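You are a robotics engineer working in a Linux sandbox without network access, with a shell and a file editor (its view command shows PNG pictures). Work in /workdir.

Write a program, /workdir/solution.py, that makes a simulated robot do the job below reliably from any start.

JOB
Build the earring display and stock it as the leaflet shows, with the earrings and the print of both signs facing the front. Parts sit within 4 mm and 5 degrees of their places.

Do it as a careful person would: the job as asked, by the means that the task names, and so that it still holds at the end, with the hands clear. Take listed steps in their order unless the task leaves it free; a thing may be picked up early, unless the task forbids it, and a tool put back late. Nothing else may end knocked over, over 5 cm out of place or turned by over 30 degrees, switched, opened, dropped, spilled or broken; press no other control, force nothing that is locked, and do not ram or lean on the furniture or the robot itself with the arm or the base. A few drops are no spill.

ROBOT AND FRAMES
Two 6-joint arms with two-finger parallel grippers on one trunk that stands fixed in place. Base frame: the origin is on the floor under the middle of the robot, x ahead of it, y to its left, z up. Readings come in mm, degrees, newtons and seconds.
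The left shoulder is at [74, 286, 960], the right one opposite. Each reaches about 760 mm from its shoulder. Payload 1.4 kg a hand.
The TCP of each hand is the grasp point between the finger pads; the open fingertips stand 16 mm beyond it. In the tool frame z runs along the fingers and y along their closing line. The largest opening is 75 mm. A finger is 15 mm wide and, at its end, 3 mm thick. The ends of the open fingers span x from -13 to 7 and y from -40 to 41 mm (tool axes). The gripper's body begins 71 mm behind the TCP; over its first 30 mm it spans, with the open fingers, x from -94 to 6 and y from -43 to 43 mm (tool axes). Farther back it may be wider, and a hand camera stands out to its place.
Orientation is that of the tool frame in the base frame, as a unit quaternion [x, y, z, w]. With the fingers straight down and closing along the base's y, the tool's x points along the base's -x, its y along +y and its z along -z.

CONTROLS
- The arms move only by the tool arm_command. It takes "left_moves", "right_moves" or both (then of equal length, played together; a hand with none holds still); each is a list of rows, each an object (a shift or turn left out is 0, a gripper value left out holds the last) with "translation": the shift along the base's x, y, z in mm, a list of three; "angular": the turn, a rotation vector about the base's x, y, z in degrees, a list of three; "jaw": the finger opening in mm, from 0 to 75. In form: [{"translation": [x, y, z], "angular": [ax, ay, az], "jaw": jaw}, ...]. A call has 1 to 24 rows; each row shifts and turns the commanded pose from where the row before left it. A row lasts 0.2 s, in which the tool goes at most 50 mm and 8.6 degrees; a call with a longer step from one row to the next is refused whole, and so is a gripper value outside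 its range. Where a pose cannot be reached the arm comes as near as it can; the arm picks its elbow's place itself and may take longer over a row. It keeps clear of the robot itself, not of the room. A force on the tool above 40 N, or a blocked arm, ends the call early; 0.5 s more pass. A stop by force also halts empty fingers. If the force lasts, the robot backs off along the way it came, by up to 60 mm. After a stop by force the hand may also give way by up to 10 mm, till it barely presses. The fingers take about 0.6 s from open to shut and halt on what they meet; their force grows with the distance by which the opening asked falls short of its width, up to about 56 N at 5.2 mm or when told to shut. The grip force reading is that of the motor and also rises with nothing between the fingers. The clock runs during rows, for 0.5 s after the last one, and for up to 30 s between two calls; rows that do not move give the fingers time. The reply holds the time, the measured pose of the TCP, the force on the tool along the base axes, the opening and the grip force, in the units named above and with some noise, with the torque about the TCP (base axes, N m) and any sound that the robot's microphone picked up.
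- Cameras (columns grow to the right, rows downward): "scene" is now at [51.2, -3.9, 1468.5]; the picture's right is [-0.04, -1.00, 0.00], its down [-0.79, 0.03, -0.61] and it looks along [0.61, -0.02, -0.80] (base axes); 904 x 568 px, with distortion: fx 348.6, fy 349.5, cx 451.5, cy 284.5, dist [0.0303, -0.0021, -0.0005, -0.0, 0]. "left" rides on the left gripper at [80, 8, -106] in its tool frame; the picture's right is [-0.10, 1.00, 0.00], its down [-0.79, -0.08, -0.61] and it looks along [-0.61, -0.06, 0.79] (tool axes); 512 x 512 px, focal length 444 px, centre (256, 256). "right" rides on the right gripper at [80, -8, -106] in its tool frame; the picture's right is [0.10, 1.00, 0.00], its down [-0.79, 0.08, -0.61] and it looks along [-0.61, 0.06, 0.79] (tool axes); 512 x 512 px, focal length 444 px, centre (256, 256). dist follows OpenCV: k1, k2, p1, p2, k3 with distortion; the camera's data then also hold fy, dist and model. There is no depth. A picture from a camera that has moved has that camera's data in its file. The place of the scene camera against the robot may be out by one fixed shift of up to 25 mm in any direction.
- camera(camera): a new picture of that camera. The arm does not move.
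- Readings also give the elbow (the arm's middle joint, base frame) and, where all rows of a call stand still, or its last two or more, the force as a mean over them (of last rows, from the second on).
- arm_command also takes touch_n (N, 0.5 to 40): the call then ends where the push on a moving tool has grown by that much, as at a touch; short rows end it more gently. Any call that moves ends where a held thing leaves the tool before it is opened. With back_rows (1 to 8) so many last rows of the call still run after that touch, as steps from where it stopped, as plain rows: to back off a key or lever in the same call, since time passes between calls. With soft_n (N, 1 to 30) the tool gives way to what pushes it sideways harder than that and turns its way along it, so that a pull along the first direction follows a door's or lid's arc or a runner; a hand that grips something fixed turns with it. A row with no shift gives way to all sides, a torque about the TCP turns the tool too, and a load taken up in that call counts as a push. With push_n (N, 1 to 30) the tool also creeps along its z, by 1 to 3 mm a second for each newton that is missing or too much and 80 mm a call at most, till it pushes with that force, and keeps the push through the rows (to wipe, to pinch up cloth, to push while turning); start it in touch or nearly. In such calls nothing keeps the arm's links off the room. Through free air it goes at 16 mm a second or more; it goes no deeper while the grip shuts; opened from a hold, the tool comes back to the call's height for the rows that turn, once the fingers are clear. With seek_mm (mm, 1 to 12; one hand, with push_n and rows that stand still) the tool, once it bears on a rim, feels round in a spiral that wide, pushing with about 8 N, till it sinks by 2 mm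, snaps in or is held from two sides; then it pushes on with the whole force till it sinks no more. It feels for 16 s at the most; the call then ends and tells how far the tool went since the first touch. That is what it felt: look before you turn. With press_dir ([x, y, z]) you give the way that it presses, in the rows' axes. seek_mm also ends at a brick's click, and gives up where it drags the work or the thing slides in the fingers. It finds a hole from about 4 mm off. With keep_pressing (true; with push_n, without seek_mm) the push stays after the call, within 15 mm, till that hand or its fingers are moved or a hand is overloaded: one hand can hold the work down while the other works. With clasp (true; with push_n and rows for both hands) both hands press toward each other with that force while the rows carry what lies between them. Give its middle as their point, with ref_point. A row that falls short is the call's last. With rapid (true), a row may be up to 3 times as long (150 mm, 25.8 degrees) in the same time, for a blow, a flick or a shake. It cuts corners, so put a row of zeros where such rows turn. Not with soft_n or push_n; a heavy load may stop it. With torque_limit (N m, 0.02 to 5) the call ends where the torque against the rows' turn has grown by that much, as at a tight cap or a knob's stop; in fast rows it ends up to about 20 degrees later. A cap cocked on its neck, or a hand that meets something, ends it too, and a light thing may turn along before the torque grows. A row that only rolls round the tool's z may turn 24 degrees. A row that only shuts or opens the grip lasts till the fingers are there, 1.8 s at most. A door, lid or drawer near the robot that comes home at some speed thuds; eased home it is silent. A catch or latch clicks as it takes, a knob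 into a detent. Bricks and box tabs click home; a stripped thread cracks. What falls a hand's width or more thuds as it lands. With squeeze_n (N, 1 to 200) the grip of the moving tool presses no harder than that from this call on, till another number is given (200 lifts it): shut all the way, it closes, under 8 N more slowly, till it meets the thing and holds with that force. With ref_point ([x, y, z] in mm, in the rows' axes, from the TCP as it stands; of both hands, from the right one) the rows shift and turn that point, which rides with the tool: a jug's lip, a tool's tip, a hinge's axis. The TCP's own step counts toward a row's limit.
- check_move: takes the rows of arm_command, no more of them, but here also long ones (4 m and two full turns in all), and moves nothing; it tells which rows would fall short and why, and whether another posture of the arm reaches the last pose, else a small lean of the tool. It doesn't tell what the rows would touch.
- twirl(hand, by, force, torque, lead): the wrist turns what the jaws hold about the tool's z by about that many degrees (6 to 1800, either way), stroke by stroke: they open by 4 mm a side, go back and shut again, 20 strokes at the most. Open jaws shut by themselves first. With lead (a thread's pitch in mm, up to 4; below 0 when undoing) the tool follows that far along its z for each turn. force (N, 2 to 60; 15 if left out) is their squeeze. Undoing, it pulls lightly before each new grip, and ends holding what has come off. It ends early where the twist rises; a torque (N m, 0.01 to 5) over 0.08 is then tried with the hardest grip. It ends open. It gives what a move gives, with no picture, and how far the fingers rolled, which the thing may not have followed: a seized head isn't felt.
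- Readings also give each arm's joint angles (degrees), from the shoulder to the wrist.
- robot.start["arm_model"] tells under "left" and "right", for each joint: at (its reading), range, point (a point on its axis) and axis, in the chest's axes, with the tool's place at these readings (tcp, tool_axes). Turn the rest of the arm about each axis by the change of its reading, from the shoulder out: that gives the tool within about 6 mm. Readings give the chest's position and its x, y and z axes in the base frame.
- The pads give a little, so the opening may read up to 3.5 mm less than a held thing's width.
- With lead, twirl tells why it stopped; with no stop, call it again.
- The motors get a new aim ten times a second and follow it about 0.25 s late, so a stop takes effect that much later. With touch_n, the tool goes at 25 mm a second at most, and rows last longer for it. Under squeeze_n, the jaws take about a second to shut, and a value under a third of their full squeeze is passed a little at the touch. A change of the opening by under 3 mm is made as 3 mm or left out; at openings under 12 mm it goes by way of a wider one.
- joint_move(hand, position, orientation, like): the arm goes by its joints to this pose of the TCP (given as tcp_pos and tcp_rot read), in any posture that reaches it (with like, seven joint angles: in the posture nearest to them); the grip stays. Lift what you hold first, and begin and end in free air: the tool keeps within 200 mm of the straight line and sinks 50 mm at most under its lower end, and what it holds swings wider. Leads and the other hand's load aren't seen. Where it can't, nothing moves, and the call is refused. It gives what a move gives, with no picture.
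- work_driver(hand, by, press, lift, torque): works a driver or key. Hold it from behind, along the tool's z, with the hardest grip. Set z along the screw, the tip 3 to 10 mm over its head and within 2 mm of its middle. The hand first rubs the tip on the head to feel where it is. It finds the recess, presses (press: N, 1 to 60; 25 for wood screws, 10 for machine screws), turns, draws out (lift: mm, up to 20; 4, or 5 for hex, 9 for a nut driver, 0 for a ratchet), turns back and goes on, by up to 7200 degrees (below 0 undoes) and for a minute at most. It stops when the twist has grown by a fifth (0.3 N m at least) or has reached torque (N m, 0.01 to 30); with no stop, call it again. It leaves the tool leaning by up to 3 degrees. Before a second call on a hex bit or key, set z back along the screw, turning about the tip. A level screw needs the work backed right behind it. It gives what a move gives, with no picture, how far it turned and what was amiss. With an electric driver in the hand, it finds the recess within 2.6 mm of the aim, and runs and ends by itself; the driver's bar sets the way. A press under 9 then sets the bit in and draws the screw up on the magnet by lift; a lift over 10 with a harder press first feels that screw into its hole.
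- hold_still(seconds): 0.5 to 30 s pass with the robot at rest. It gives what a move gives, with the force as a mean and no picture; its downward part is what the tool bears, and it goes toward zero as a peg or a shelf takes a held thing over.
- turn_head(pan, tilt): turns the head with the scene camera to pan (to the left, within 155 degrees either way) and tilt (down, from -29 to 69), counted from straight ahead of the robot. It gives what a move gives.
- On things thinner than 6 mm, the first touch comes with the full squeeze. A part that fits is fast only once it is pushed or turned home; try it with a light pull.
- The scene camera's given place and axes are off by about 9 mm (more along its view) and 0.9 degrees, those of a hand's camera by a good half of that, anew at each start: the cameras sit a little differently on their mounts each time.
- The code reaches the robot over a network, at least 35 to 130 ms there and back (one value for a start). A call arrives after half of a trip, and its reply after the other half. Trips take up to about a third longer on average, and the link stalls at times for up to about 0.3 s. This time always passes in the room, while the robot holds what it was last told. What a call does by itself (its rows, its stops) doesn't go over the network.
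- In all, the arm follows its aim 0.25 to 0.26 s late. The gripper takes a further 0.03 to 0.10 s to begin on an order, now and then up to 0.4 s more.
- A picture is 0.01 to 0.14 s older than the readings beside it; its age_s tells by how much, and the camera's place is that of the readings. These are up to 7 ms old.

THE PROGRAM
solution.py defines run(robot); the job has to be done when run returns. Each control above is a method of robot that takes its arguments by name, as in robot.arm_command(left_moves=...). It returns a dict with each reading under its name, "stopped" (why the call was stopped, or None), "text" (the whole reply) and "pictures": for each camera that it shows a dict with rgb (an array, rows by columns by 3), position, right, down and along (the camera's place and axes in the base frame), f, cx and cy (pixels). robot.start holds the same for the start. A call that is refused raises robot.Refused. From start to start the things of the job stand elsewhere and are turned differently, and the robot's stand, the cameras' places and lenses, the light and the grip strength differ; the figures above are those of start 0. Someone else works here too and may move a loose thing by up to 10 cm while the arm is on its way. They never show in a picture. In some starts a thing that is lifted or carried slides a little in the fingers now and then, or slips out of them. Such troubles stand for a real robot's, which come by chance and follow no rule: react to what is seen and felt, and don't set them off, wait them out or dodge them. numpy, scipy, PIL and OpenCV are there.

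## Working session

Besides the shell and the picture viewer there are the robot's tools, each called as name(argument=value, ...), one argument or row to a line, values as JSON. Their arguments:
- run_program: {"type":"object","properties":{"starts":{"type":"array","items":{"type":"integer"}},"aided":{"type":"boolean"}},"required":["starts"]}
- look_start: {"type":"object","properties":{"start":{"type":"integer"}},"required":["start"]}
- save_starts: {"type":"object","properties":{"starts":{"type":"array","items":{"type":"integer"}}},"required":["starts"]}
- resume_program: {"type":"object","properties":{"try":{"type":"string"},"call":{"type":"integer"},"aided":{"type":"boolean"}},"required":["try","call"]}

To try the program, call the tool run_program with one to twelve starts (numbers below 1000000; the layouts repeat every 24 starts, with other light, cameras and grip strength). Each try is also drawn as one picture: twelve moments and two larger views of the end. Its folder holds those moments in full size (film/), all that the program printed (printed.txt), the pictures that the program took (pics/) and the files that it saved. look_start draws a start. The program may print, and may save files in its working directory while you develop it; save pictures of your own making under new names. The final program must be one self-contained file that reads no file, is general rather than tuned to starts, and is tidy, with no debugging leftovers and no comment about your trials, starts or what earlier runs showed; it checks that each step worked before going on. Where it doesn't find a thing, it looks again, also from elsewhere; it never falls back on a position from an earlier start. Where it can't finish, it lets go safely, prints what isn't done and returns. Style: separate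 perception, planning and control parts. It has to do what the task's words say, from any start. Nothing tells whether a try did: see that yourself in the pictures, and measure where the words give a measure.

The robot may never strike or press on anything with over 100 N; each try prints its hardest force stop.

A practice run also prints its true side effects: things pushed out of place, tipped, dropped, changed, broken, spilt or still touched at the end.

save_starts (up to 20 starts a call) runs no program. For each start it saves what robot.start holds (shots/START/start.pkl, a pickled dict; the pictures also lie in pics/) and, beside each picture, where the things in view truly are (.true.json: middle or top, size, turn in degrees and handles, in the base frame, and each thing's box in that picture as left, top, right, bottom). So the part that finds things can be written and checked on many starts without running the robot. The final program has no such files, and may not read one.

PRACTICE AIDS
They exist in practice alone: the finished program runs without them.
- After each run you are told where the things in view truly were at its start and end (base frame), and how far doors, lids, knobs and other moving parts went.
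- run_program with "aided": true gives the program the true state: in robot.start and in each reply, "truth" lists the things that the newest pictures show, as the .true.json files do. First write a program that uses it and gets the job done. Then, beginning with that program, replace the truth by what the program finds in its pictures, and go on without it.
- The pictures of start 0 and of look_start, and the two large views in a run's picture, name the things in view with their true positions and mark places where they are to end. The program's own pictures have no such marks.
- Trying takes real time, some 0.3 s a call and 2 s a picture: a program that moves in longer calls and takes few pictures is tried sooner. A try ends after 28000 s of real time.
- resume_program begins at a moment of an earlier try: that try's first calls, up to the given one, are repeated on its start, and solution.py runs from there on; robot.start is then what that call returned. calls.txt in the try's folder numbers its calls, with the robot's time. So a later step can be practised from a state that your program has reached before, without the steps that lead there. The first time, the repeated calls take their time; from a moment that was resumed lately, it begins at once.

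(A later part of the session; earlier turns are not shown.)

```bash
cd /workdir/dev; cat src/f_planning.py; cat src/f_seats.py
```

```text
# ======================================================================================
# Planning: clearance, routes, viewpoints and grips
# ======================================================================================

FAR = 45.
JAW_PLAY = 16.
STAND_OFF, LIFT = 32., 30.
FORK_OPEN, FORK_NARROW, FORK_DEPTH = 25., 6., 9.
ROBOT_BODY = Shape([((-300, -470, 0), (163, 470, 852)), ((-100, -60, 0), (90, 60, 1600))], [])


def room_to_body(hand, postures, opening):
    points, radii = arm_cloud(hand, postures, opening)
    return (ROBOT_BODY.distance(points.reshape(-1, 3)).reshape(len(postures), -1) - radii)[:, :-4].min(1)


def room_to_own_arm(hand, postures):
    """How far the hand's camera keeps from the pedestal and the upper link of its own arm."""
    tool, shoulder, elbow, _, _ = arm_links(hand, postures)
    camera = carry(tool, HAND_BALLS[-1:, :3])[:, 0]
    to_pedestal = length(camera - np.linspace(ROOT[hand] - 110 * Z, ROOT[hand], 5)[:, None]).min(0)
    return np.minimum(to_pedestal - 88, length(camera - np.linspace(shoulder, elbow, 9)).min(0) - 68)


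class Space:
    """Everything that one arm, and what it holds, could run into."""

    def __init__(self, belief, hand, fence, ignore=(), alone=False):
        self.belief, self.hand = belief, hand
        held = belief.riders(hand)
        self.load = np.vstack([np.zeros((0, 3))] + [carry(belief.relative(name, hand), shape_of(name).points[::3])
                                                    for name in held if name not in ignore])
        self.solids = [(shape_of(name), inverse(belief.world(name)))
                       for name in belief.things() if name not in held and name not in ignore]
        self.solids += [(shape, np.eye(4)) for shape in (fence, ROBOT_BODY) if shape]
        self.top = belief.world('table')[2, 3]
        self.balls, self.radii = np.zeros((0, 3)), np.zeros(0)
        if not alone:
            self.avoid_other_arm(belief.true_joints(OTHER[hand]))

    def avoid_other_arm(self, q):
        other = OTHER[self.hand]
        balls, radii = arm_cloud(other, q, self.belief.opening[other])
        keep = (radii > 0) | (np.arange(len(radii)) % 7 == 0)
        self.balls, self.radii = np.vstack([self.balls, balls[keep]]), np.r_[self.radii, radii[keep] + 14]

    def cloud(self, postures, opening):
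        points, radii = arm_cloud(self.hand, postures, opening)
        return (np.concatenate([carry(tool_pose(self.hand, postures), self.load), points], 1),
                np.r_[np.zeros(len(self.load)), radii])

    def room_to_other_arm(self, postures, opening):
        points, radii = self.cloud(postures, opening)
        keep = (radii > 0) | (np.arange(len(radii)) % 5 == 0)
        apart = cdist(points[:, keep].reshape(-1, 3), self.balls) - self.radii
        return (apart.min(1, initial=FAR + 60).reshape(len(postures), -1) - radii[keep]).min(1)

    def room(self, points, radii):
        """The least distance to the table and the solids, up to FAR, for each of many clouds of balls."""
        every, every_radius = points.reshape(-1, 3), np.tile(radii, len(points))
        room = np.minimum(every[:, 2] - self.top - every_radius + 4 * (every_radius == 0), FAR)
        for shape, to_shape in self.solids:
            local = carry(to_shape, every)
            near = (np.abs(local - shape.middle) - shape.size / 2).max(1) - every_radius < room
            if shape is ROBOT_BODY:
                near &= np.tile(np.arange(len(radii)) < len(radii) - 4, len(points))
            room[near] = np.minimum(room[near], shape.distance(local[near]) - every_radius[near])
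        return room.reshape(len(points), -1).min(1)

    def clearance(self, postures, opening):
        room = np.minimum(self.room(*self.cloud(postures, opening)), room_to_own_arm(self.hand, postures))
        return np.minimum(room, self.room_to_other_arm(postures, opening)) if len(self.balls) else room

    def slack(self, postures):
        """By how many degrees the joints are from their limits, and the elbow from the robot's neck."""
        elbow = np.abs(arm_links(self.hand, postures)[2][..., :2])
        to_neck = length((elbow - ROBOT_BODY.high[1, :2]).clip(0)) - 55
        return np.minimum(joint_slack(self.belief.as_read(self.hand, postures)), to_neck / 4)

    def reach(self, tools):
        return self.slack(joints_for(self.hand, tools))


JOINT_COST = np.array([8, 8, 7, 4, 3, 2.])


def travel(q0, q1):
    """Roughly how far the hand goes between two postures."""
    return length((q1 - q0) * JOINT_COST)


def route(space, start, goal, opening):
    """Postures to go through, by straight moves of the joints, from start to goal."""
    ends = np.array([start, goal])
    end_room, end_places = space.clearance(ends, opening), tool_pose(space.hand, ends)[:, :3, 3]
    for margin in (28, 18, 10, 6):
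        def free(a, b):
            postures = np.linspace(a, b, int(travel(a, b) / 14) + 2)
            away = cdist(tool_pose(space.hand, postures)[:, :3, 3], end_places)
            needed = np.minimum(margin, (end_room - 2 + .25 * (away - 8).clip(0)).min(1))
            return all((space.clearance(postures[k::4], opening) > needed[k::4]).all()
                       for k in range(min(4, len(postures))))

        path = [start, goal] if free(start, goal) else detour(space, start, goal, free)
        if path:
            k = 0
            while k < len(path) - 2:
                if free(path[k], path[k + 2]):
                    del path[k + 1]
                else:
                    k += 1
            return path[1:]
    raise NoWay(f'no free way for the {space.hand} arm')


def detour(space, start, goal, free):
    """Grows a tree of free moves from each end, mostly upward and back, until the two meet."""
    trees = [[start]], [[goal]]
    for attempt in range(160):
        tree, other_tree = trees[attempt % 2], trees[1 - attempt % 2]
        branch = tree[0 if attempt < 16 else RANDOM.integers(len(tree))]
        lift = pose(RANDOM.normal((-25, 0, 55), 10 + min(attempt, 45)))
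        q = joints_for(space.hand, lift @ tool_pose(space.hand, branch[-1]))
        q[3:] += RANDOM.normal(0, min(attempt / 2, 18), 3)
        q[2] = max(q[2], JOINT_LOW[2] + 6)
        if attempt > 16 and attempt % 6 < 2:
            q = branch[-1] + RANDOM.uniform(0, .6, 6) ** 2 * (PARKED[space.hand] - branch[-1])
        if space.slack(q) < 1 or not free(branch[-1], q):
            continue
        tree.append(branch + [q])
        for other in sorted(other_tree, key=lambda path: travel(path[-1], q))[:2] + other_tree[-1:]:
            if free(q, other[-1]):
                path = tree[-1] + other[::-1]
                return path[::-1] if attempt % 2 else path
    return None


def viewpoints(space, target, opening, near=170, far=380):
    """Free postures from which the hand's camera has the target in the open part of its picture."""
    count = 12000
    heading, down = RANDOM.uniform(-130, 130, count), RANDOM.uniform(8, 80, count)
    angles = np.c_[heading, down + 90, RANDOM.normal(90, 22, count)]
    aside = np.c_[RANDOM.normal(8, 6, count), RANDOM.normal(0, 6, count)]
    sight = Rotation.from_euler('ZYZ', angles, degrees=True)
    cameras = np.tile(np.eye(4), (count, 1, 1))
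    cameras[:, :3, :3] = (sight * Rotation.from_euler('XY', -aside, degrees=True)).as_matrix()
    cameras[:, :3, 3] = target - sight.apply(Z) * RANDOM.uniform(near, far, (count, 1))
    postures = joints_for(space.hand, cameras @ inverse(space.belief.local[f'{space.hand} camera']))
    postures, free = postures[(space.slack(postures) > 5) & (np.abs(postures[:, 4]) < 70)], []
    for first in range(0, len(postures), 150):
        if len(free) < 60:
            free += list(postures[first:first + 150][space.clearance(postures[first:first + 150], opening) > 24])
    return free[:60]


def foresee(belief, hand, q, names):
    """The belief as sure as it would be after a picture from this posture, and how many dots that would show."""
    belief = belief.copy()
    belief.set_joints(hand, belief.as_read(hand, q))
    spots = dots_of_things(belief, [View(belief, hand)], names)
    information = spots.by_state.T * (.35 * spots.weight) @ spots.by_state
    belief.cov = np.linalg.solve(np.eye(len(information)) + belief.cov @ information, belief.cov)
    return belief, len(spots.weight)


def doubt_after(belief, hand, q, names, concern):
    belief, count = foresee(belief, hand, q, names)
    rows = concern(belief)
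    return np.sqrt(np.trace(rows @ belief.cov @ rows.T)) * (1 + 40 / (10 + count))


def ranked_views(space, target, names, concern, **distances):
    """Postures for a look at the named things, the most telling first."""
    belief, hand = space.belief, space.hand
    postures = viewpoints(space, target, belief.opening[hand], **distances)
    here = belief.true_joints(hand)
    return sorted(postures, key=lambda q: doubt_after(belief, hand, q, names, concern) * (1 + travel(here, q) / 5000))


def pinch(point, tilt, across, flip):
    """Tool pose that pinches a plate along 'across', leaning in its plane, with the lowest corner at the point."""
    along = np.cross(across, Z)
    z = np.sin(tilt * RAD) * along - np.cos(tilt * RAD) * Z
    y = flip * across
    return pose(point - TIP * z + 6 * abs(np.sin(tilt * RAD)) * Z, np.c_[np.cross(y, z), y, z])


@functools.cache
def grips_for(kind):
    """Tool poses in the part's own axes, and their costs."""
    shape = SHAPES[kind]
    if kind == 'side':
        grips = [(pinch(np.array([0, y, z]), -tilt, X, -1), np.hypot(y - 28, z - 55) / 25 + abs(tilt - 40) / 25)
                 for tilt in (20, 30, 40, 50, 60, 65, 70)
                 for y, z in ((35, 75), (25, 55), (10, 52), (-5, 48), (-12, 36), (-16, 49), (-16, 61))]
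    else:
        bite, offsets, reach = {'card': (14, (0, -8, 8), 8), 'price': (14, (0, -8, 8), 8),
                                'header': (20, (0, -20, 20, -40, 40, -60, 60), 25),
                                'shelf': (10, (0, -15, 15, -30, 30, -45, 45, -70, 70), 20)}[kind]
        grips = [(pinch(np.array([x, 0, shape.size[2] - bite]), tilt, Y, flip), abs(x) / reach + abs(tilt) / 15)
                 for x in offsets for tilt in range(-56, 57, 4 if kind == 'header' else 8) for flip in (1, -1)]
    poses, costs = (np.array(column) for column in zip(*grips))
    points, radii = hand_cloud(np.array([poses, poses @ shift(z=-STAND_OFF)]), thickness_of(kind) + JAW_PLAY)
    room = (shape.distance(points.reshape(-1, 3)).reshape(points.shape[:-1]) - radii).min((0, 2))
    return poses[room > 3.5], (costs + 3 / room.clip(3.5))[room > 3.5]


def as_gripped(belief, name):
    """The pose by which a thing is taken.  A card that leans in a shelf is taken with an upright hand."""
    if belief.parent[name] not in SHELVES:
        return belief.world(name)
    standing = belief.world(belief.parent[name]) @ upright(belief, name)
    return pose(carry(belief.world(name), 30 * Z) - carry(standing, 30 * Z)) @ standing


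def least_play(name):
    """A shelf cannot be knocked over, so the jaws may pass closer by it."""
    return JAW_PLAY / 4 if kind_of(name) == 'shelf' else JAW_PLAY


def fetching(belief, name, grips):
    """The tool poses on the way of picking a thing up, each with the play of the jaws there."""
    tools, play = as_gripped(belief, name) @ grips, least_play(name)
    return [(tools, play), (tools @ shift(z=-STAND_OFF), play), (shift(z=LIFT) @ tools, 0)]


def delivering(goals, grips):
    tools = goals[..., None, :, :] @ grips
    return [(some, 0) for some in tools[:-1]] + [(tools[-1], JAW_PLAY), (tools[-1] @ shift(z=-STAND_OFF), JAW_PLAY)]


def awkwardness(space, thickness, stages, costs):
    """Adds to the grips' costs how near they come to the joints' limits and to things; infinite if too near."""
    costs = costs.copy()
    postures = [joints_for(space.hand, tools) for tools, _ in stages]
    for slack in map(space.slack, postures):
        costs += np.where(slack > 1.5, 3 / slack.clip(1.5), np.inf)
    for some, (_, play) in zip(postures, stages):
        able = np.isfinite(costs)
        if able.any():
            room = space.clearance(some[able], thickness + play)
            costs[able] += np.where(room > 3.5, 3 / room.clip(3.5), np.inf)
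    return costs


def easiest(belief, fence, name, thickness, poses, stages, costs):
    """The cost, hand and tool pose that do best through all stages."""
    choices = []
    for hand in HANDS:
        total = awkwardness(Space(belief, hand, fence, ignore=[name], alone=True), thickness, stages, costs)
        choices.append((total.min(), hand, poses[total.argmin()]))
    return min(choices, key=lambda choice: choice[0])


def choose_grip(belief, fence, name, goals, toe=(0, 0, 0)):
    """The cost, hand and grip that suit best both where a thing is and at the goals; near its toe if possible."""
    poses, costs = grips_for(kind_of(name))
    return easiest(belief, fence, name, thickness_of(name), poses,
                   fetching(belief, name, poses) + delivering(np.array(goals), poses),
                   costs + length(poses[:, :2, 3] - toe[:2]) / 70)


def choose_jaw(space, name, tool):
    """How wide the jaws open round a thing, to have about as much room outside as inside."""
    postures = joints_for(space.hand, np.array([tool @ shift(z=-back) for back in (7, 20, STAND_OFF)]))
    return thickness_of(name) + max(np.arange(least_play(name), 2 * JAW_PLAY + 1, 4), key=lambda play: min(
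        play / 2, space.clearance(postures, thickness_of(name) + play).min()))


def way_out(space, tool, opening):
    """Where to draw the hand back to, in the plane of its pads: clear of all things, and best along its fingers."""
    angles, ways = grid(range(-60, 61, 20), (STAND_OFF, 1.5 * STAND_OFF)).T
    steps = -np.c_[np.sin(angles * RAD), 0 * angles, np.cos(angles * RAD)] * ways[:, None]
    tools = np.array([[tool @ pose(share * step) for share in (.25, .5, .75, 1)] for step in steps])
    postures = joints_for(space.hand, tools)
    merit = space.clearance(postures.reshape(-1, 6), opening).reshape(-1, 4).clip(max=6).sum(1)
    merit += space.clearance(postures[:, -1], 0).clip(max=12) + 2 * space.slack(postures).min(1).clip(max=1)
    return tools[(merit - np.abs(angles) / 15 - ways / 12).argmax(), -1]


def choose_fork(belief, fence, card):
    """The cost, hand and pose, in the upright card's axes, of open fingers that straddle its top.

    Under the header the hand has to lean to the front.
    """
    point = Z * (SHAPES['card'].size[2] - FORK_DEPTH)
    cases = grid(range(-40, 41, 8), (1, -1), range(0, 21, 4))
    poses = np.array([turn_about(point + Z * FORK_DEPTH / 2, X, lean) @ pinch(point, tilt, Y, flip)
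                      for tilt, flip, lean in cases])
    here = belief.world(belief.parent[card]) @ upright(belief, card)
    stages = [(shift(z=height) @ here @ poses, 3) for height in (0, STAND_OFF)]
    stages += [(here @ poses @ turn_about(HUB, Z, roll), FORK_NARROW + 3 - FORK_OPEN) for roll in (-11, 11)]
    return easiest(belief, fence, card, FORK_OPEN, poses, stages, np.abs(cases[:, 0]) / 25 + cases[:, 2] / 60)
# ======================================================================================
# Planning: where each part belongs and how it goes in
# ======================================================================================

class Seat:
    """A part's place, given by where its two lower ends come to rest in what holds it.

    The seat's axes: x along the part, y across it, z up.  Nothing is chamfered, so the part goes in
    aslant: the end called 'end' (-1 or 1 along x) comes first, with the other one higher by 'rise'.
    """

    def __init__(self, name, ends, depth, rise):
        self.name, self.kind, self.ends, self.depth, self.rise = name, kind_of(name), ends, depth, rise
        self.holders = list(dict.fromkeys(holder for holder, _ in ends))
        self.bridges = len(self.holders) == 2
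        self.half = SIDE_X if self.bridges else SHAPES[self.kind].size[:2].max() / 2
        self.axes = turn(Z, 90 if self.kind == 'side' else 0)
        self.parent = 'base' if self.bridges else self.holders[0]
        self.roll = {'shelf': -4, 'header': 3}.get(self.kind, 0)
        self.feels = X + Y if self.kind == 'shelf' else Y
        self.hover, self.end = 7, 1

    def stages(self):
        """The header goes into the sides' notches first; then its own notches go over the sides."""
        if self.kind != 'header':
            return [self]
        lower_ends = [(holder, point - HALVING_DEPTH * Z) for holder, point in self.ends]
        halving = Seat(self.name, lower_ends, HALVING_DEPTH, 5)
        halving.feels, halving.hover, halving.roll, halving.end = X, 4, 0, self.end
        return [self, halving]

    def frame(self, belief):
        a, b = (carry(belief.world(holder), np.array(point)) for holder, point in self.ends)
        x = (b - a) / length(b - a)
        y = np.cross(Z, x) / length(np.cross(Z, x))
        return pose((a + b) / 2, np.c_[x, y, np.cross(x, y)])

    def part(self, belief):
        """The part's pose in the seat's axes."""
        return inverse(self.frame(belief)) @ belief.world(self.name) @ self.axes

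    def tilt(self, belief):
        return gap(np.eye(4), self.part(belief))[3:]

    def placed(self, belief, part=np.eye(4)):
        """The part's pose in the room, from its pose in the seat's axes."""
        return self.frame(belief) @ part @ self.axes.T

    def tip(self, end):
        return X * self.half * end

    def miss(self, belief, end):
        """How far one end of the part is from its place."""
        holder, point = self.ends[end > 0]
        way = carry(belief.world(self.name) @ self.axes, self.tip(end)) - carry(belief.world(holder), np.array(point))
        return way @ self.frame(belief)[:3, :3]

    def caught(self, belief, end):
        along, across, height = self.miss(belief, end)
        return abs(along) < 20 and abs(across) < 2.5 and -15 < height < self.depth - 2.5

    def holds(self, belief):
        return self.caught(belief, -1) and self.caught(belief, 1)

    def possible(self, belief):
        """No end can lie deeper than its place, nor below the rim unless it is in line."""
        misses = [self.miss(belief, end) for end in (-1, 1)]
        return all(z > -2.5 and (z > self.depth - 4 or abs(y) < 3.5) for _, y, z in misses if self.kind != 'header')

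    def home(self, belief, end):
        """Where one end of the part belongs, in the seat's axes; leaning holders shift it a little."""
        holder, point = self.ends[end > 0]
        return carry(inverse(self.frame(belief)) @ belief.world(holder), np.array(point)) - self.tip(end)

    def slanted(self, end, place, other_y, other_z, roll=0):
        """A pose in the seat's axes, given the shift of one end and the other end's y and z."""
        yaw, pitch = np.degrees(end * (place[1:] - np.array([other_y, other_z])) / 2 / self.half)
        return pose(place + self.tip(end)) @ turn(Z, yaw) @ turn(Y, -pitch) @ turn(X, roll) @ pose(-self.tip(end))

    def landing(self, end):
        """Where an end is set down: off its place to the side from which an edge of it catches."""
        if self.kind == 'shelf':
            return np.array([2.2 * end, 1.2 if self.ends[0][1][2] == STEP_TOP[-1] else 2.2, 0])
        return self.feels * (end, 1, 0) * 1.5 if self.bridges else -X * end * 7.

    def approach(self, height):
        place = self.landing(self.end) + Z * (self.depth + height)
        return self.slanted(self.end, place, place[1], place[2] + self.rise, self.roll)

    def goals(self, belief):
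        return np.array([self.placed(belief, self.approach(25)), self.placed(belief, self.approach(-4)),
                         self.stages()[-1].placed(belief)])

    def best_grip(self, belief, fence):
        """The cost, hand and grip for putting the part in; also settles which end goes in first."""
        choices = []
        for self.end in (-1, 1):
            toe = carry(self.axes, self.tip(self.end))
            choices.append((*choose_grip(belief, fence, self.name, self.goals(belief), toe), self.end))
        *choice, self.end = min(choices, key=lambda choice: choice[0])
        return choice

    def sensitivity(self, belief):
        """How the two ends' misses change with the state."""
        return np.vstack([(transfer(self.axes @ pose(self.tip(end))) @ belief.sensitivity(self.name, holder))[:3]
                          for end, (holder, _) in zip((-1, 1), self.ends)])

    def concern(self, belief):
        return self.sensitivity(belief) * np.c_[[1 if self.bridges else .6, 1, .7] * 2]

    def bind(self, belief):
        """Takes in that both ends of the part lie in their places, up to their play."""
        belief.take_in(self.sensitivity(belief), -np.r_[self.miss(belief, -1), self.miss(belief, 1)], (.7, 1, .4) * 2)
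        if self.kind == 'shelf':
            belief.take_in(belief.sensitivity(self.name, 'base')[3:4], -self.tilt(belief)[:1], [.15])


def slot_seat(name, holder, x, y, rise):
    kind = kind_of(name)
    along = (Y if kind == 'side' else X) * SHAPES[kind].size[:2].max() / 2
    middle = np.array([x, y, shape_of(holder).size[2] - SLOT_DEPTH[kind]])
    return Seat(name, [(holder, middle - along), (holder, middle + along)], SLOT_DEPTH[kind], rise)


def shelf_seat(name, level):
    return Seat(name, [(side, (0, TENON_Y[level], STEP_TOP[level])) for side in SIDES], TENON_HEIGHT, 20)


def header_seat():
    return Seat('header', [(side, (0, NOTCH_Y, NOTCH_FLOOR)) for side in SIDES], POST_TOP - NOTCH_FLOOR, 14)


def seats_in_order(belief, colours):
    """The leaflet's steps.  The farthest shelf gets the easiest seat, and the cards go in from the top row down."""
    shelves = sorted(SHELVES, key=lambda name: -belief.spot(name)[0])
    seats = [slot_seat(SIDES[way > 0], 'base', way * SIDE_X, SIDE_Y, 18) for way in (1, -1)]
    seats += [shelf_seat(name, level) for level, name in enumerate(shelves)]
    cards = list(CARDS)
    for level, way in itertools.product((2, 1, 0), (1, -1)):
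        cards.remove(card := next(name for name in cards if colours[name] == STOCK[level][way > 0]))
        seats.append(slot_seat(card, shelves[level], way * CARD_X, 0, 11))
    return seats + [slot_seat('price', 'base', 0, PRICE_Y, 12), header_seat()]
```

```bash
cd /workdir/dev; cat t23.py rf.py build.py; cat dv.py; cat rec.py; ls ../runs/041 | head -30
```

```text
from lib import *
import rf
B0,_,_,_=rf.load('041_start216',172); L0=B0.local['side 1']; print('grip',inverse(L0)[:3,3],inverse(L0)[:3,2])
for n in (176,179,188,194,240,258):
  B,views,subjects,names=rf.load('041_start216',n); res=[]; t=time.time()
  for dy,dz,a in itertools.product((-15,0,15,30),(0,-15,-30,-45),(-12,0,12)):
    b=B.copy(); b.put('side 1','left',L0@shift(0,dy,dz)@turn_about(inverse(L0)[:3,3],X,a),np.zeros(6)); b.loosen('side 1',[.3,6,6,5,.3,.3],inverse(L0)[:3,3]); b.loosen('left',3*TOOL_SPREAD)
    f=Fit(b,lambda g:dots_of_things(g,views,names)); res.append((f.share('side 1'),f.share(),dy,dz,a,f))
  res.sort(key=lambda r:-r[0]-r[1])
  for r in res[:2]:
    g=r[-1].belief; print(n,'%.2f %.2f'%r[:2],r[2:5],'tcp in part',inverse(g.local['side 1'])[:3,3],gap(L0,g.local['side 1']),'part in base',g.relative('side 1','base')[:3,3],'%.0fs'%(time.time()-t))
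from lib import *
import glob
from PIL import Image
def load(run,n):
    run=glob.glob('../runs/%s*'%run)[0]
    B=object.__new__(Belief); B.__dict__=pickle.load(open('%s/b%04d.pkl'%(run,n),'rb')); B.cov=B.cov.astype(float)
    subjects,names,share,count=pickle.load(open('%s/n%04d.pkl'%(run,n),'rb')); views=[]
    for k in range(n-count+1,n+1):
        f=glob.glob('%s/raw%04d_*.png'%(run,k))[0]; views.append(View(B,f[:-4].split('_')[-1],np.array(Image.open(f).convert('RGB'))))
    return B,views,list(subjects),[str(n) for n in names]
if __name__=='__main__':
    B,views,subjects,names=load(sys.argv[1],int(sys.argv[2])); ims=[]
    print([B.spread(n,views[0].frame) for n in subjects])
    for k in (1,1,2,4):
        b=B.copy(); b.cov=b.cov*k*k; t=time.time(); f=best_fit(b,views,names); print(k,'%.2f %.1f %.2fs'%(f.share(),f.surprise,time.time()-t),[gap(B.relative(n,views[0].frame),f.belief.relative(n,views[0].frame)) for n in subjects]); ims+=[draw_fit(v,[f],1) for v in views]
    save_sheet(ims,4)
import sys,glob,os
d=os.path.dirname(os.path.abspath(__file__))
s='\n\n'.join(open(f).read() for f in sorted(glob.glob(d+'/src/*.py')))
open(d+'/lib.py','w').write(s+'\n\n'+open(d+'/dv.py').read())
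if sys.argv[1:]==['final']: open(d+'/../solution.py','w').write('\n'.join(l for l in s.split('\n') if not l.endswith('#D')))
elif len(sys.argv)>1: open(d+'/../solution.py','w').write('\n\n'.join([s]+[open(d+'/'+f).read() for f in sys.argv[1:]]))
# development helpers (not part of the program)
import pickle,sys,time,os
np.set_printoptions(precision=2,suppress=True,linewidth=200)
TRUE_NAME={'display base':'base','stepped side':'side','display shelf':'shelf','header sign':'header','price sign':'price','card rest':'card rest','slotted rest':'side rest'}
def truth_list(T):
    T=T['things'] if isinstance(T,dict) else T
    return [('card' if 'earring card' in t['name'] else TRUE_NAME[t['name']],t) for t in T if 'earring card' in t['name'] or t['name'] in TRUE_NAME]
def from_truth(belief,T,noise=0,spread=(5,1.5)):
    L=truth_list(T); P=lambda t:flat((*t['centre'][:2],t['yaw'])); of=lambda k:[t for a,t in L if a==k]
    nz=lambda:nudge(RANDOM.normal(0,1,6)*[1,1,0,0,0,.2]*noise)
    for t in of('base'): belief.put('base','table',P(t)@nz(),lying(*spread))
    for i,t in enumerate(of('shelf')): belief.put('shelf %d'%(i+1),'table',P(t)@nz(),lying(*spread))
    s=of('side')
    if len(s)==2: belief.put('side rest','table',flat((*np.mean([t['centre'][:2] for t in s],0),s[0]['yaw']))@nz(),lying(*spread))
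    for t in of('header'):
        c=of('card'); belief.put('card rest','table',flat((*np.mean([k['centre'][:2] for k in c],0),t['yaw']))@shift(0,70.5)@nz(),lying(*spread))
    for n,r,l in SUPPLY:
        if r in belief.parent: belief.put(n,r,l,[.3,.6,.1,.1,.6,.2] if kind_of(n)=='side' else [.6,.3,.1,1.5,.1,.4])
def draw_fit(view,fits,k=1.5,text=''):
    im=cv2.resize(view.image.clip(0,255).astype(np.uint8),None,fx=k,fy=k,interpolation=cv2.INTER_CUBIC)
    m=cv2.resize(view.mask.astype(np.uint8),im.shape[1::-1]); cv2.drawContours(im,cv2.findContours(m,cv2.RETR_LIST,cv2.CHAIN_APPROX_SIMPLE)[0],-1,(80,80,255),1)
    for f in fits:
        if not hasattr(f,'spots'): continue
        for u,t in zip(f.spots.pixels[f.spots.camera==view.camera],f.trust[f.spots.camera==view.camera]): cv2.circle(im,tuple(((u+.5)*k-.5).round().astype(int)),1,(0,255,0) if t>.3 else (255,0,0),-1 if k>1.9 else 0)
    if view.camera!='scene': im=im[::-1,::-1].copy()
    for i,t in enumerate(text.split('\n')): cv2.putText(im,t,(4,14+14*i),0,.45,(255,255,0),1)
    return im
def save_sheet(ims,cols,out='/tmp/s.png'):
    h=max(i.shape[0] for i in ims); w=max(i.shape[1] for i in ims); ims=[np.pad(i,((0,h-i.shape[0]),(0,w-i.shape[1]),(0,0))) for i in ims]; ims+=[ims[0]*0]*(-len(ims)%cols)
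    cv2.imwrite(out,np.vstack([np.hstack(ims[i:i+cols]) for i in range(0,len(ims),cols)])[:,:,::-1])

def tag_of():
    import sys
    f=sys._getframe(2); f=f.f_back if f.f_code.co_name=='steer' else f
    return {'run':'high','catch':'catch%d'%(f.f_lineno-f.f_code.co_firstlineno)}.get(f.f_code.co_name,f.f_code.co_name)
Hands.note=Survey.note=Hands.say=Hands.truth=lambda *a:None
import base64,zlib
class Recorder:
    def __init__(s,robot,n=0): s.r=robot; s.start=robot.start; s.Refused=robot.Refused; s.log=[]; s.n=n; s.truth=robot.start.get('truth'); s.t=robot.start.get('time',0)
    def __getattr__(s,name):
        def call(**kw):
            r=getattr(s.r,name)(**kw); s.n+=1; s.t=r.get('time',s.t)
            if r.get('truth') is not None: s.truth=r['truth']
            for c,p in r.get('pictures',{}).items(): cv2.imwrite('raw%04d_%s.png'%(s.n,c),np.ascontiguousarray(p['rgb'][:,:,::-1]))
            s.log.append((s.n,name,kw,{k:({c:{a:b for a,b in p.items() if a!='rgb'} for c,p in v.items()} if k=='pictures' else v) for k,v in r.items()})); return r
        return call
    def save(s): pickle.dump(s.log,open('log.pkl','wb'))
def true_of(rob,kind): return [(t['centre'],t['yaw'],t['tilt']) for k,t in truth_list(rob.truth) if k==kind]
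def fmt(a): return ' '.join(('%.2f'%x if isinstance(x,float) else np.array2string(x,precision=1,separator=',').replace(' ','') if isinstance(x,np.ndarray) else str(x)) for x in a)
_LOG=open('say.txt','w'); _print=print
def _log(*a): _print(*a,file=_LOG,flush=True)
def print(*a): _log(*a); _print(*a)
def _say(self,*a): _log(self.rig.robot.n,fmt(a))
def _note(self,views,fit,subjects,good):
    n=self.rig.robot.n; t='%.2f s%.1f %s %s'%(fit.share(),fit.surprise,' '.join('%s=%.2f/%d'%(k,fit.share(k),fit.expected.get(k,0)) for k in subjects),'' if good else 'BAD')
    (not good) and _log(n,'  look',t); cv2.imwrite('fit%04d.jpg'%n,np.hstack([draw_fit(v,[fit],1.5,'%d %s %s'%(n,v.camera,t)) for v in views])[:,:,::-1]); pickle.dump(dict(self.belief.__dict__,cov=self.belief.cov.astype(np.float32)),open('b%04d.pkl'%n,'wb')); pickle.dump((subjects,list(fit.expected),fit.share(),len(views)),open('n%04d.pkl'%n,'wb'))
Hands.say=_say; Hands.note=_note
def _truth(self,name):
    rob=self.rig.robot; c=[t for k,t in truth_list(rob.truth or []) if k==kind_of(name)]
    if not c: return '-'
    p=carry(self.belief.world(name),shape_of(name).middle); t=min(c,key=lambda t:length(p-t['centre']))
    return 'T%s/%d/%d'%(str([int(v) for v in t['centre']]).replace(' ',''),t['yaw'],t['tilt']) if length(p-t['centre'])<30 else '-'
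Hands.truth=_truth
def _snote(self,name,best,spots): _log('   search',name,'%.2f'%best.share() if best else None,best.belief.spot(name).round() if best else '')
Survey.note=_snote
_run=run
def run(robot):
    robot=Recorder(robot)
    try: _run(robot)
    finally: robot.save(); _log('end t=%.0f'%robot.t)ls: cannot access '../runs/041': No such file or directory
```

```bash
cd /workdir/dev; d=$(ls -d ../runs/041_start216*); echo $d; cat $d/say.txt | cut -c1-200 | head -120; sed -n 160,185p $d/calls.txt | cut -c1-220
```

```text
../runs/041_start216
   search card rest 0.66 [ 541. -340.  -87.]
   search side rest 0.72 [748. 231. -71.]
   search base 0.78 [667. -35. -86.]
   search shelf 1 0.78 [445.  26.  82.]
   search shelf 2 0.74 [424. 315.  78.]
   search shelf 3 0.80 [551. 226.  72.]
12 calibrated left [0.6,-0.1,-0.2,2.7,1.6,-2.9] [2.,6.4,8.8,-0.4,-0.2,0.]
21 calibrated right [0.7,1.,-0.3,4.3,-1.7,-3.4] [-4.7,-1.3,5.6,-0.1,-0.2,0.]
22 WORKPLACE [639.2,-50.1,-87.6] [400.,-25.,-90.] 33
22 PARK shelf 1 [418.1,20.7,80.6] [480.,310.,-105.] left 2.10
32 close 64.00 [0.4,2.,-1.5,0.1,-0.1,0.]
36 held 35.20 [0.4,0.,-1.2,-0.,-0.4,-0.1]
44 RIM right 33 33 [101.8,8.2,25.7] [0.,0.6,-0.8] 200
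57    rim [-0.9,-0.4,-3.8,-0.,0.4,-0.6]
68    rim [-8.3,1.4,-7.3,-0.2,-0.6,0.1]
77    rim [-7.,1.3,-8.3,-0.1,-0.3,-0.2]
88    rim [0.3,-1.4,0.3,0.2,0.1,-0.]
92    slide [-35.8,4.,-0.6] lag [-6.8,-0.3,-1.1] F 17.00 slip [-0.9,-1.2,-0.5] 26.50
95    slide [-36.5,2.1,-1.1] lag [-6.7,-1.5,-2.1] F 18.68 slip [0.1,-1.7,-0.4] 26.50
98    slide [-37.2,2.9,-2.9] lag [-5.5,-1.7,-2.6] F 20.34 slip [0.3,-2.9,-0.1] 26.50
101    slide [-36.4,3.5,-3.7] lag [-1.5,-2.3,-3.3] F 21.73 slip [-0.,-2.4,-0.2] 26.50
104    slide [-40.1,4.2,-4.6] lag [6.8,-8.,-8.4] F 22.14 slip [-0.,-2.1,-0.3] 26.50
107    slide [-38.,-3.4,-9.8] lag [-2.5,-3.3,-5.3] F 20.51 slip [0.,-1.8,0.] 26.50
110    slide [-30.4,-4.4,-5.9] lag [-9.8,-2.1,-3.1] F 21.52 slip [-0.,-0.9,-0.1] 26.50
113    slide [-9.8,-2.1,-3.1] lag [-8.1,-2.7,-2.5] F 23.00 slip [-0.,-0.2,-0.1] 26.50
116    slide [-8.1,-2.7,-2.5] lag [-7.8,-2.1,-1.8] F 23.00 slip [0.,-0.,-0.1] 26.50
118 INSTALL side 2 left 6.04 1 [0.,-3.,64.7] [-0.,0.9,-0.5]
126 close 38.00 [0.5,0.7,-1.6,0.2,0.1,-0.3]
130 held 5.50 [1.,0.,-0.4,0.,0.6,0.1]
137     high [-13.6,4.8,23.8] [-12.,6.7,45.1] [0.9,8.5,-0.8] lean []
140     catch17 [-4.9,0.3,16.8] [-3.7,-0.2,35.3] [0.1,7.4,0.2] lean []
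143     catch18 [-3.6,-2.3,12.8] [-2.7,-2.9,28.8] [-0.8,6.4,0.3] lean []
146     catch24 [-3.,-2.,13.] [-2.,-1.4,29.9] [0.3,6.8,-0.3] lean []
149     catch24 [-9.9,-0.6,0.8] [-8.1,1.5,23.6] [0.4,9.1,-0.9] lean []
152     level [-7.1,-0.2,0.7] [-5.9,0.2,19.3] [0.5,7.4,-0.2] lean []
155     level [0.3,-0.9,0.6] [0.3,0.4,1.7] [-0.3,0.4,-0.5] lean []
160     DONE [0.,-1.2,1.] [0.,0.5,-0.1] [-0.1,-0.4,-0.7] -0.12 -
160 INSTALL side 1 left 3.64 1 [0.,12.,67.7] [-0.,0.9,-0.5]
168 close 38.00 [0.1,0.1,-1.4,-0.2,0.1,0.]
172 held 5.50 [-0.1,0.1,-0.9,-0.,0.5,0.2]
176     high [-2.3,27.5,42.8] [-1.9,23.4,52.] [4.7,3.7,1.5] lean [-0.2]
179   look 0.55 s3.8 side 1=0.24/129 base=0.87/78 BAD
179     catch17 [1.6,26.9,40.4] [2.1,22.2,52.] [5.8,4.7,1.7] lean [-0.2]
Trying again: the side 1 is not seen over its place.
   search side rest 0.78 [717. 165. -56.]
188     high [1.2,27.3,30.3] [1.5,23.2,39.5] [4.4,3.7,1.5] lean [0.]
191     catch17 [0.7,24.,29.6] [1.2,20.2,42.] [5.,5.,1.3] lean [0.]
194     catch18 [0.7,22.1,32.5] [1.2,16.6,44.] [5.4,4.7,2.] lean [0.1]
198     catch17 [9.5,23.9,30.4] [9.8,19.3,37.3] [5.8,2.8,1.7] lean [0.1]
201     catch18 [9.6,24.3,30.2] [9.9,19.6,37.2] [5.8,2.9,1.8] lean [0.1]
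205     catch17 [12.5,22.7,29.7] [12.8,17.4,37.3] [4.3,3.1,2.] lean [0.1]
208     catch18 [12.6,23.5,29.8] [12.9,18.8,36.7] [4.6,2.8,1.8] lean [0.1]
212     catch17 [9.7,21.8,30.3] [9.9,18.1,37.8] [4.9,3.1,1.3] lean [0.]
215     catch18 [10.,21.9,30.3] [10.2,18.2,37.6] [4.9,3.,1.4] lean [0.]
219     catch17 [9.5,21.2,30.3] [9.7,18.2,37.7] [4.8,3.,1.1] lean [0.]
222     catch18 [10.5,22.8,28.5] [10.6,19.,33.7] [5.7,2.1,1.4] lean [0.]
226     catch17 [9.7,26.1,29.4] [9.9,21.7,35.5] [4.7,2.5,1.6] lean [0.]
229     catch18 [9.9,26.9,29.7] [10.2,21.6,35.6] [5.2,2.5,2.] lean [0.]
Trying again: the side 1 does not catch.
   search shelf 3 0.79 [537. 199.  79.]
240   look 0.59 s4.6 side 1=0.21/126 base=0.82/119 BAD
240     high [-5.1,23.2,33.] [-4.,18.2,50.] [4.2,6.8,1.7] lean [0.]
Trying again: the side 1 is not seen over its place.
   search shelf 1 0.83 [518. 322.  73.]
249   look 0.54 s4.5 side 1=0.24/171 base=0.81/95 BAD
249     high [-6.2,23.8,34.2] [-5.2,18.1,50.7] [3.9,6.6,2.] lean [0.1]
Trying again: the side 1 is not seen over its place.
258   look 0.59 s4.8 side 1=0.25/98 base=0.82/95 BAD
258     high [-10.7,24.5,33.5] [-9.4,19.,51.7] [4.4,7.4,1.9] lean [0.1]
Giving up: the side 1 is not seen over its place.  Not done: side 1, shelf 1, shelf 2, shelf 3, card 1, card 2, card 3, card 4, card 5, card 6, price, header, card rest, upright cards.
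264   look 0.28 s1.4 side 1=0.28/37 side rest=0.00/0 BAD
While clearing the hands: stopped in row 9 (left hand): the force on the tool passed its limit at 40 N (the readings are from after the stop); the commanded pose is now the measured one.
end t=483
160 238.2 s camera
161 244.2 s arm_command
162 245.1 s arm_command
163 245.2 s camera
164 246.5 s arm_command
165 246.6 s camera
166 248.8 s arm_command
167 249.6 s arm_command
168 249.7 s camera
169 250.7 s arm_command
170 251.7 s arm_command
171 253.4 s arm_command
172 253.5 s camera
173 257.4 s arm_command
174 264.2 s arm_command
175 264.2 s camera
176 264.3 s camera
177 273.6 s arm_command
178 273.7 s camera
179 273.7 s camera
180 276.1 s arm_command
181 281.6 s arm_command
182 286.8 s arm_command
183 287.8 s turn_head
184 287.9 s camera
185 294.3 s arm_command
```

```bash
cd /workdir/dev; cat t15.py; python3 t15.py 041_start216 160 180 left; cat src/b_models.py | sed -n 1,140p
```

```text
from lib import *
import glob
run=sys.argv[1]; lo,hi=int(sys.argv[2]),int(sys.argv[3]); h=sys.argv[4]
log=pickle.load(open('../runs/%s/log.pkl'%run,'rb'))
for n,name,kw,r in log:
  if lo<=n<=hi and name=='arm_command' and h+'_moves' in kw:
    rows=kw[h+'_moves']; print(n,len(rows),np.sum([x.get('translation',[0,0,0]) for x in rows],0).round(1),np.array(r[h+'_tcp_pos']),np.array(r[h+'_joint angles']),np.array(r[h+'_force']),np.array(r[h+'_torque']),r['stopped'] or '', 'OOR' if 'out of reach' in r['text'] else '')
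161 24 [296.9 377.1 -35.5] [714.6 254.2 852.5] [  8.8  56.9   0.   71.1  -9.5 112.5  12. ] [-7.6  0.6  0.9] [-0.06 -0.03 -0.01]  
162 1 [0 0 0] [715.3 254.2 853.1] [  8.8  57.    0.   70.8  -9.5 112.5  12. ] [-6.7  1.  -0.2] [-0.01 -0.02 -0.05]  
164 3 [  1.1   1.6 -14. ] [714.7 255.9 836.9] [  8.8  59.    0.   70.2  -9.8 112.9  11.3] [-5.9  1.5  0.2] [-0.03 -0.05 -0.04]  
166 8 [ 15.8   4.5 -17.5] [732.7 261.3 822.5] [  8.   64.9   0.   61.5  -6.8 112.   10.8] [-7.8  0.3  0.5] [-0.02 -0.07  0.04]  
167 1 [0.6 0.3 1.6] [733.4 261.5 824.5] [  7.9  64.9   0.   61.2  -6.5 112.   10.8] [-7.7 -0.2  1.6] [ 0.02 -0.11  0.07]  
169 1 [0 0 0] [734.1 261.4 824.8] [  7.9  65.    0.   60.9  -6.5 111.9  10.4] [-7.1  0.9  1.6] [ 0.06 -0.07  0.03]  
170 1 [ 1.1 -3.5  8.9] [734.6 258.6 826.2] [  8.2  65.    0.   60.8  -6.5 112.   10.4] [ 9.4 -1.7 -1.6] [-0.08  0.19  0.01]  
171 6 [ 3.6  3.4 46.5] [731.5 261.7 846.5] [  7.9  62.6   0.   59.5  -1.4 111.9  10.5] [ 0.1 -0.9 -2.6] [-0.04 -0.05 -0.01]  
173 16 [-291.4 -208.2   -0.6] [454.1  77.8 872.1] [ 40.   21.1   0.  120.1  -7.2 126.   23.6] [3.7 1.4 1.4] [ 0.41 -0.04 -0.3 ]  
177 8 [ 13.6  -3.5 -19.5] [459.6  77.  870.1] [ 39.6  22.6   0.  117.5  -4.8 125.8  23.3] [-7.6  5.8 10.3] [ 0.62  0.17 -0.2 ]  
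180 1 [0 0 0] [459.8  77.  870.2] [ 39.7  22.6   0.  117.5  -4.9 125.8  23.3] [-7.6  5.6  9.7] [ 0.67  0.13 -0.25]  
# ======================================================================================
# Model of the robot
# ======================================================================================
# Joints: heading, shoulder, elbow, wrist pitch, wrist yaw, roll.

HANDS = ('left', 'right')
SIGN = {'left': 1, 'right': -1}
OTHER = {'left': 'right', 'right': 'left'}
ROOT = {hand: np.array([60., 300 * SIGN[hand], 960]) for hand in HANDS}
SHOULDER_OUT, UPPER_ARM, FOREARM, WRIST, ELBOW_SET = 20., 264., 252.24, 74., 13.76
HUB = np.array([-44., 0, -166.3])
JOINT_LOW = np.array([-110, -80, 24, -87, -87, -117.])
JOINT_HIGH = np.array([110, 115, 168, 87, 87, 117.])
PARKED = {'left': np.array([52, -9, 107, 72, 0, 0.]), 'right': np.array([-22, -18, 112, 76, 0, 0.])}
MOUNT = {'left': nudge([79.6, 7.7, -106.2, -28.43, -31.34, 91.76]),
         'right': nudge([79.6, -7.7, -106.2, -30.57, -27.72, 81.08])}
FOCAL, PIXELS = 444.4, 512
TIP = 15.
WIDE_OPEN = 75.


def arm_links(hand, q):
    """Tool pose, and the shoulder, elbow, wrist and wrist motor, for one or many postures."""
    heading, shoulder, elbow, pitch, yaw, roll = np.moveaxis(np.radians(q), -1, 0)[..., None]
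    out = np.cos(heading) * X + np.sin(heading) * Y
    side = np.cos(heading) * Y - np.sin(heading) * X

    def lean(angle):
        return np.sin(angle) * out + np.cos(angle) * Z

    at_shoulder = ROOT[hand] + SHOULDER_OUT * out
    at_elbow = at_shoulder + UPPER_ARM * lean(shoulder)
    at_wrist = at_elbow + FOREARM * lean(shoulder + elbow - ELBOW_SET * RAD)
    link, inward = lean(shoulder + elbow + pitch), lean(shoulder + elbow + pitch + np.pi / 2)
    hub = at_wrist + WRIST * link
    z = np.cos(yaw) * link + np.sin(yaw) * side
    across = np.cos(yaw) * side - np.sin(yaw) * link
    x = np.cos(roll) * inward + np.sin(roll) * across
    y = np.cos(roll) * across - np.sin(roll) * inward
    T = np.zeros(x.shape[:-1] + (4, 4))
    T[..., :3, :] = np.stack([x, y, z, hub - HUB[0] * x - HUB[2] * z], -1)
    T[..., 3, 3] = 1
    return T, at_shoulder, at_elbow, at_wrist, hub - 68 * inward


def tool_pose(hand, q):
    return arm_links(hand, q)[0]


def joints_for(hand, T):
    """The posture for one or many tool poses; the elbow goes below its range if out of reach."""
    x, z = T[..., :3, 0], T[..., :3, 2]
    hub = T[..., :3, 3] + T[..., :3, :3] @ HUB - ROOT[hand]
    heading = np.arctan2(hub[..., 1], hub[..., 0])[..., None]
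    out = np.cos(heading) * X + np.sin(heading) * Y
    side = np.cos(heading) * Y - np.sin(heading) * X
    pitch = np.arctan2((z * out).sum(-1), z[..., 2]) % (2 * np.pi)
    yaw = np.arcsin(np.clip((z * side).sum(-1), -1, 1))
    r = (hub * out).sum(-1) - WRIST * np.sin(pitch) - SHOULDER_OUT
    h = hub[..., 2] - WRIST * np.cos(pitch)
    cosine = (r * r + h * h - UPPER_ARM ** 2 - FOREARM ** 2) / (2 * UPPER_ARM * FOREARM)
    bend = np.arccos(np.clip(cosine, -1, 1)) - np.maximum(cosine - 1, 0)
    shoulder = np.arctan2(r, h) - np.arctan2(FOREARM * np.sin(bend), UPPER_ARM + FOREARM * np.cos(bend))
    elbow = bend + ELBOW_SET * RAD
    inward = np.cos(pitch)[..., None] * out - np.sin(pitch)[..., None] * Z
    roll = np.arctan2((x * np.cross(z, inward)).sum(-1), (x * inward).sum(-1))
    return np.degrees(np.stack([heading[..., 0], shoulder, elbow, pitch - shoulder - elbow, yaw, roll], -1))


def joint_slack(q):
    """Degrees to the nearest limit; the last ones of the elbow add little reach and count less."""
    bent = q[..., 2] - JOINT_LOW[2]
    return np.minimum(np.minimum(q - JOINT_LOW, JOINT_HIGH - q).min(-1), bent * (bent.clip(0) + 20) / 100)


def jacobian(hand, q):
    """Change of the tool pose for one degree of each joint."""
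    T = tool_pose(hand, np.vstack([q, q + 1e-3 * np.eye(6)]))
    D = inverse(T[0]) @ T[1:]
    return np.vstack([D[:, :3, 3].T, np.array([D[:, 2, 1], D[:, 0, 2], D[:, 1, 0]]) / RAD]) * 1e3


def within_limits(hand, q, low, high):
    """The posture between limits that comes nearest to the tool pose of another, leaning rather than short."""
    tool, weights = tool_pose(hand, q), np.array([1, 1, 1, 1.5, 1.5, 1.5])
    free = np.ones(6, bool)
    while not ((q >= low) & (q <= high)).all():
        free &= (q > low) & (q < high)
        q = q.clip(low, high)
        for _ in range(2):
            J = (jacobian(hand, q) * weights[:, None])[:, free]
            error = gap(tool_pose(hand, q), tool) * weights
            q[free] += np.linalg.solve(J.T @ J + .1 * np.eye(free.sum()), J.T @ error)
    return q


def leverage(hand, q, point):
    """The joint torques, in N mm, for a force at a point and a torque."""
    T, J = tool_pose(hand, q), jacobian(hand, q)
    turning = (T[:3, :3] @ J[3:]).T
    return np.c_[(T[:3, :3] @ J[:3]).T / RAD + np.cross(turning, point - T[:3, 3]), turning]


def sag(hand, q):
    """How far the links give under their own weight, which the motors do not read."""
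    T, _, elbow, wrist, _ = arm_links(hand, q)
    out = np.stack([np.cos(q[..., 0] * RAD), np.sin(q[..., 0] * RAD)], -1)
    palm = T[..., :3, 3] + T[..., :3, :3] @ [-28, 0, -119]
    r = [((p - ROOT[hand])[..., :2] * out).sum(-1) for p in (elbow, wrist, palm)]
    give = np.zeros(q.shape)
    give[..., 1] = 6e-4 * (1.2 * r[0] + .9 * r[1] + r[2])
    give[..., 3] = 4e-3 * (r[2] - r[1])
    return give


# A finger in tool axes, y counted outward from its pad: rows of (z, x from, x to, thickness).
FINGER = np.array([[15, -5.5, 6.5, 2.7], [-13, -31, 6.5, 7.5], [-52, -91, 6.5, 24], [-68, -93, 7, 28]])
PALM = grid((-84, 3), (-43, 43), (-90, -55))


def finger_points():
    points = []
    for a, b in zip(FINGER, FINGER[1:]):
        for z, x0, x1, thick in dots(a, b, 6 if a[0] > 0 else 13)[int(a[0] < 0):]:
            points += [(x0, 0, z), (x1, 0, z), *dots((x0, thick, z), (x1, thick, z), 11)]
    return np.array(points)


FINGER_POINTS = finger_points()
HAND_BALLS = np.array([*[(x, y, -78, 14) for x in (-73, -54, -35, -15) for y in (-32, -11, 11, 32)],
                       *[(-44, 0, z, 31) for z in range(-105, -200, -18)], (-83, 0, -100, 19),
                       *[(x, 0, -128, 9) for x in range(-5, 80, 12)], (88, 0, -117, 25)], float)


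def finger_pair(points, opening):
    outward = points + (0, opening / 2, 0)
    return [outward, outward * (1, -1, 1)]


def arm_balls(hand, q):
```

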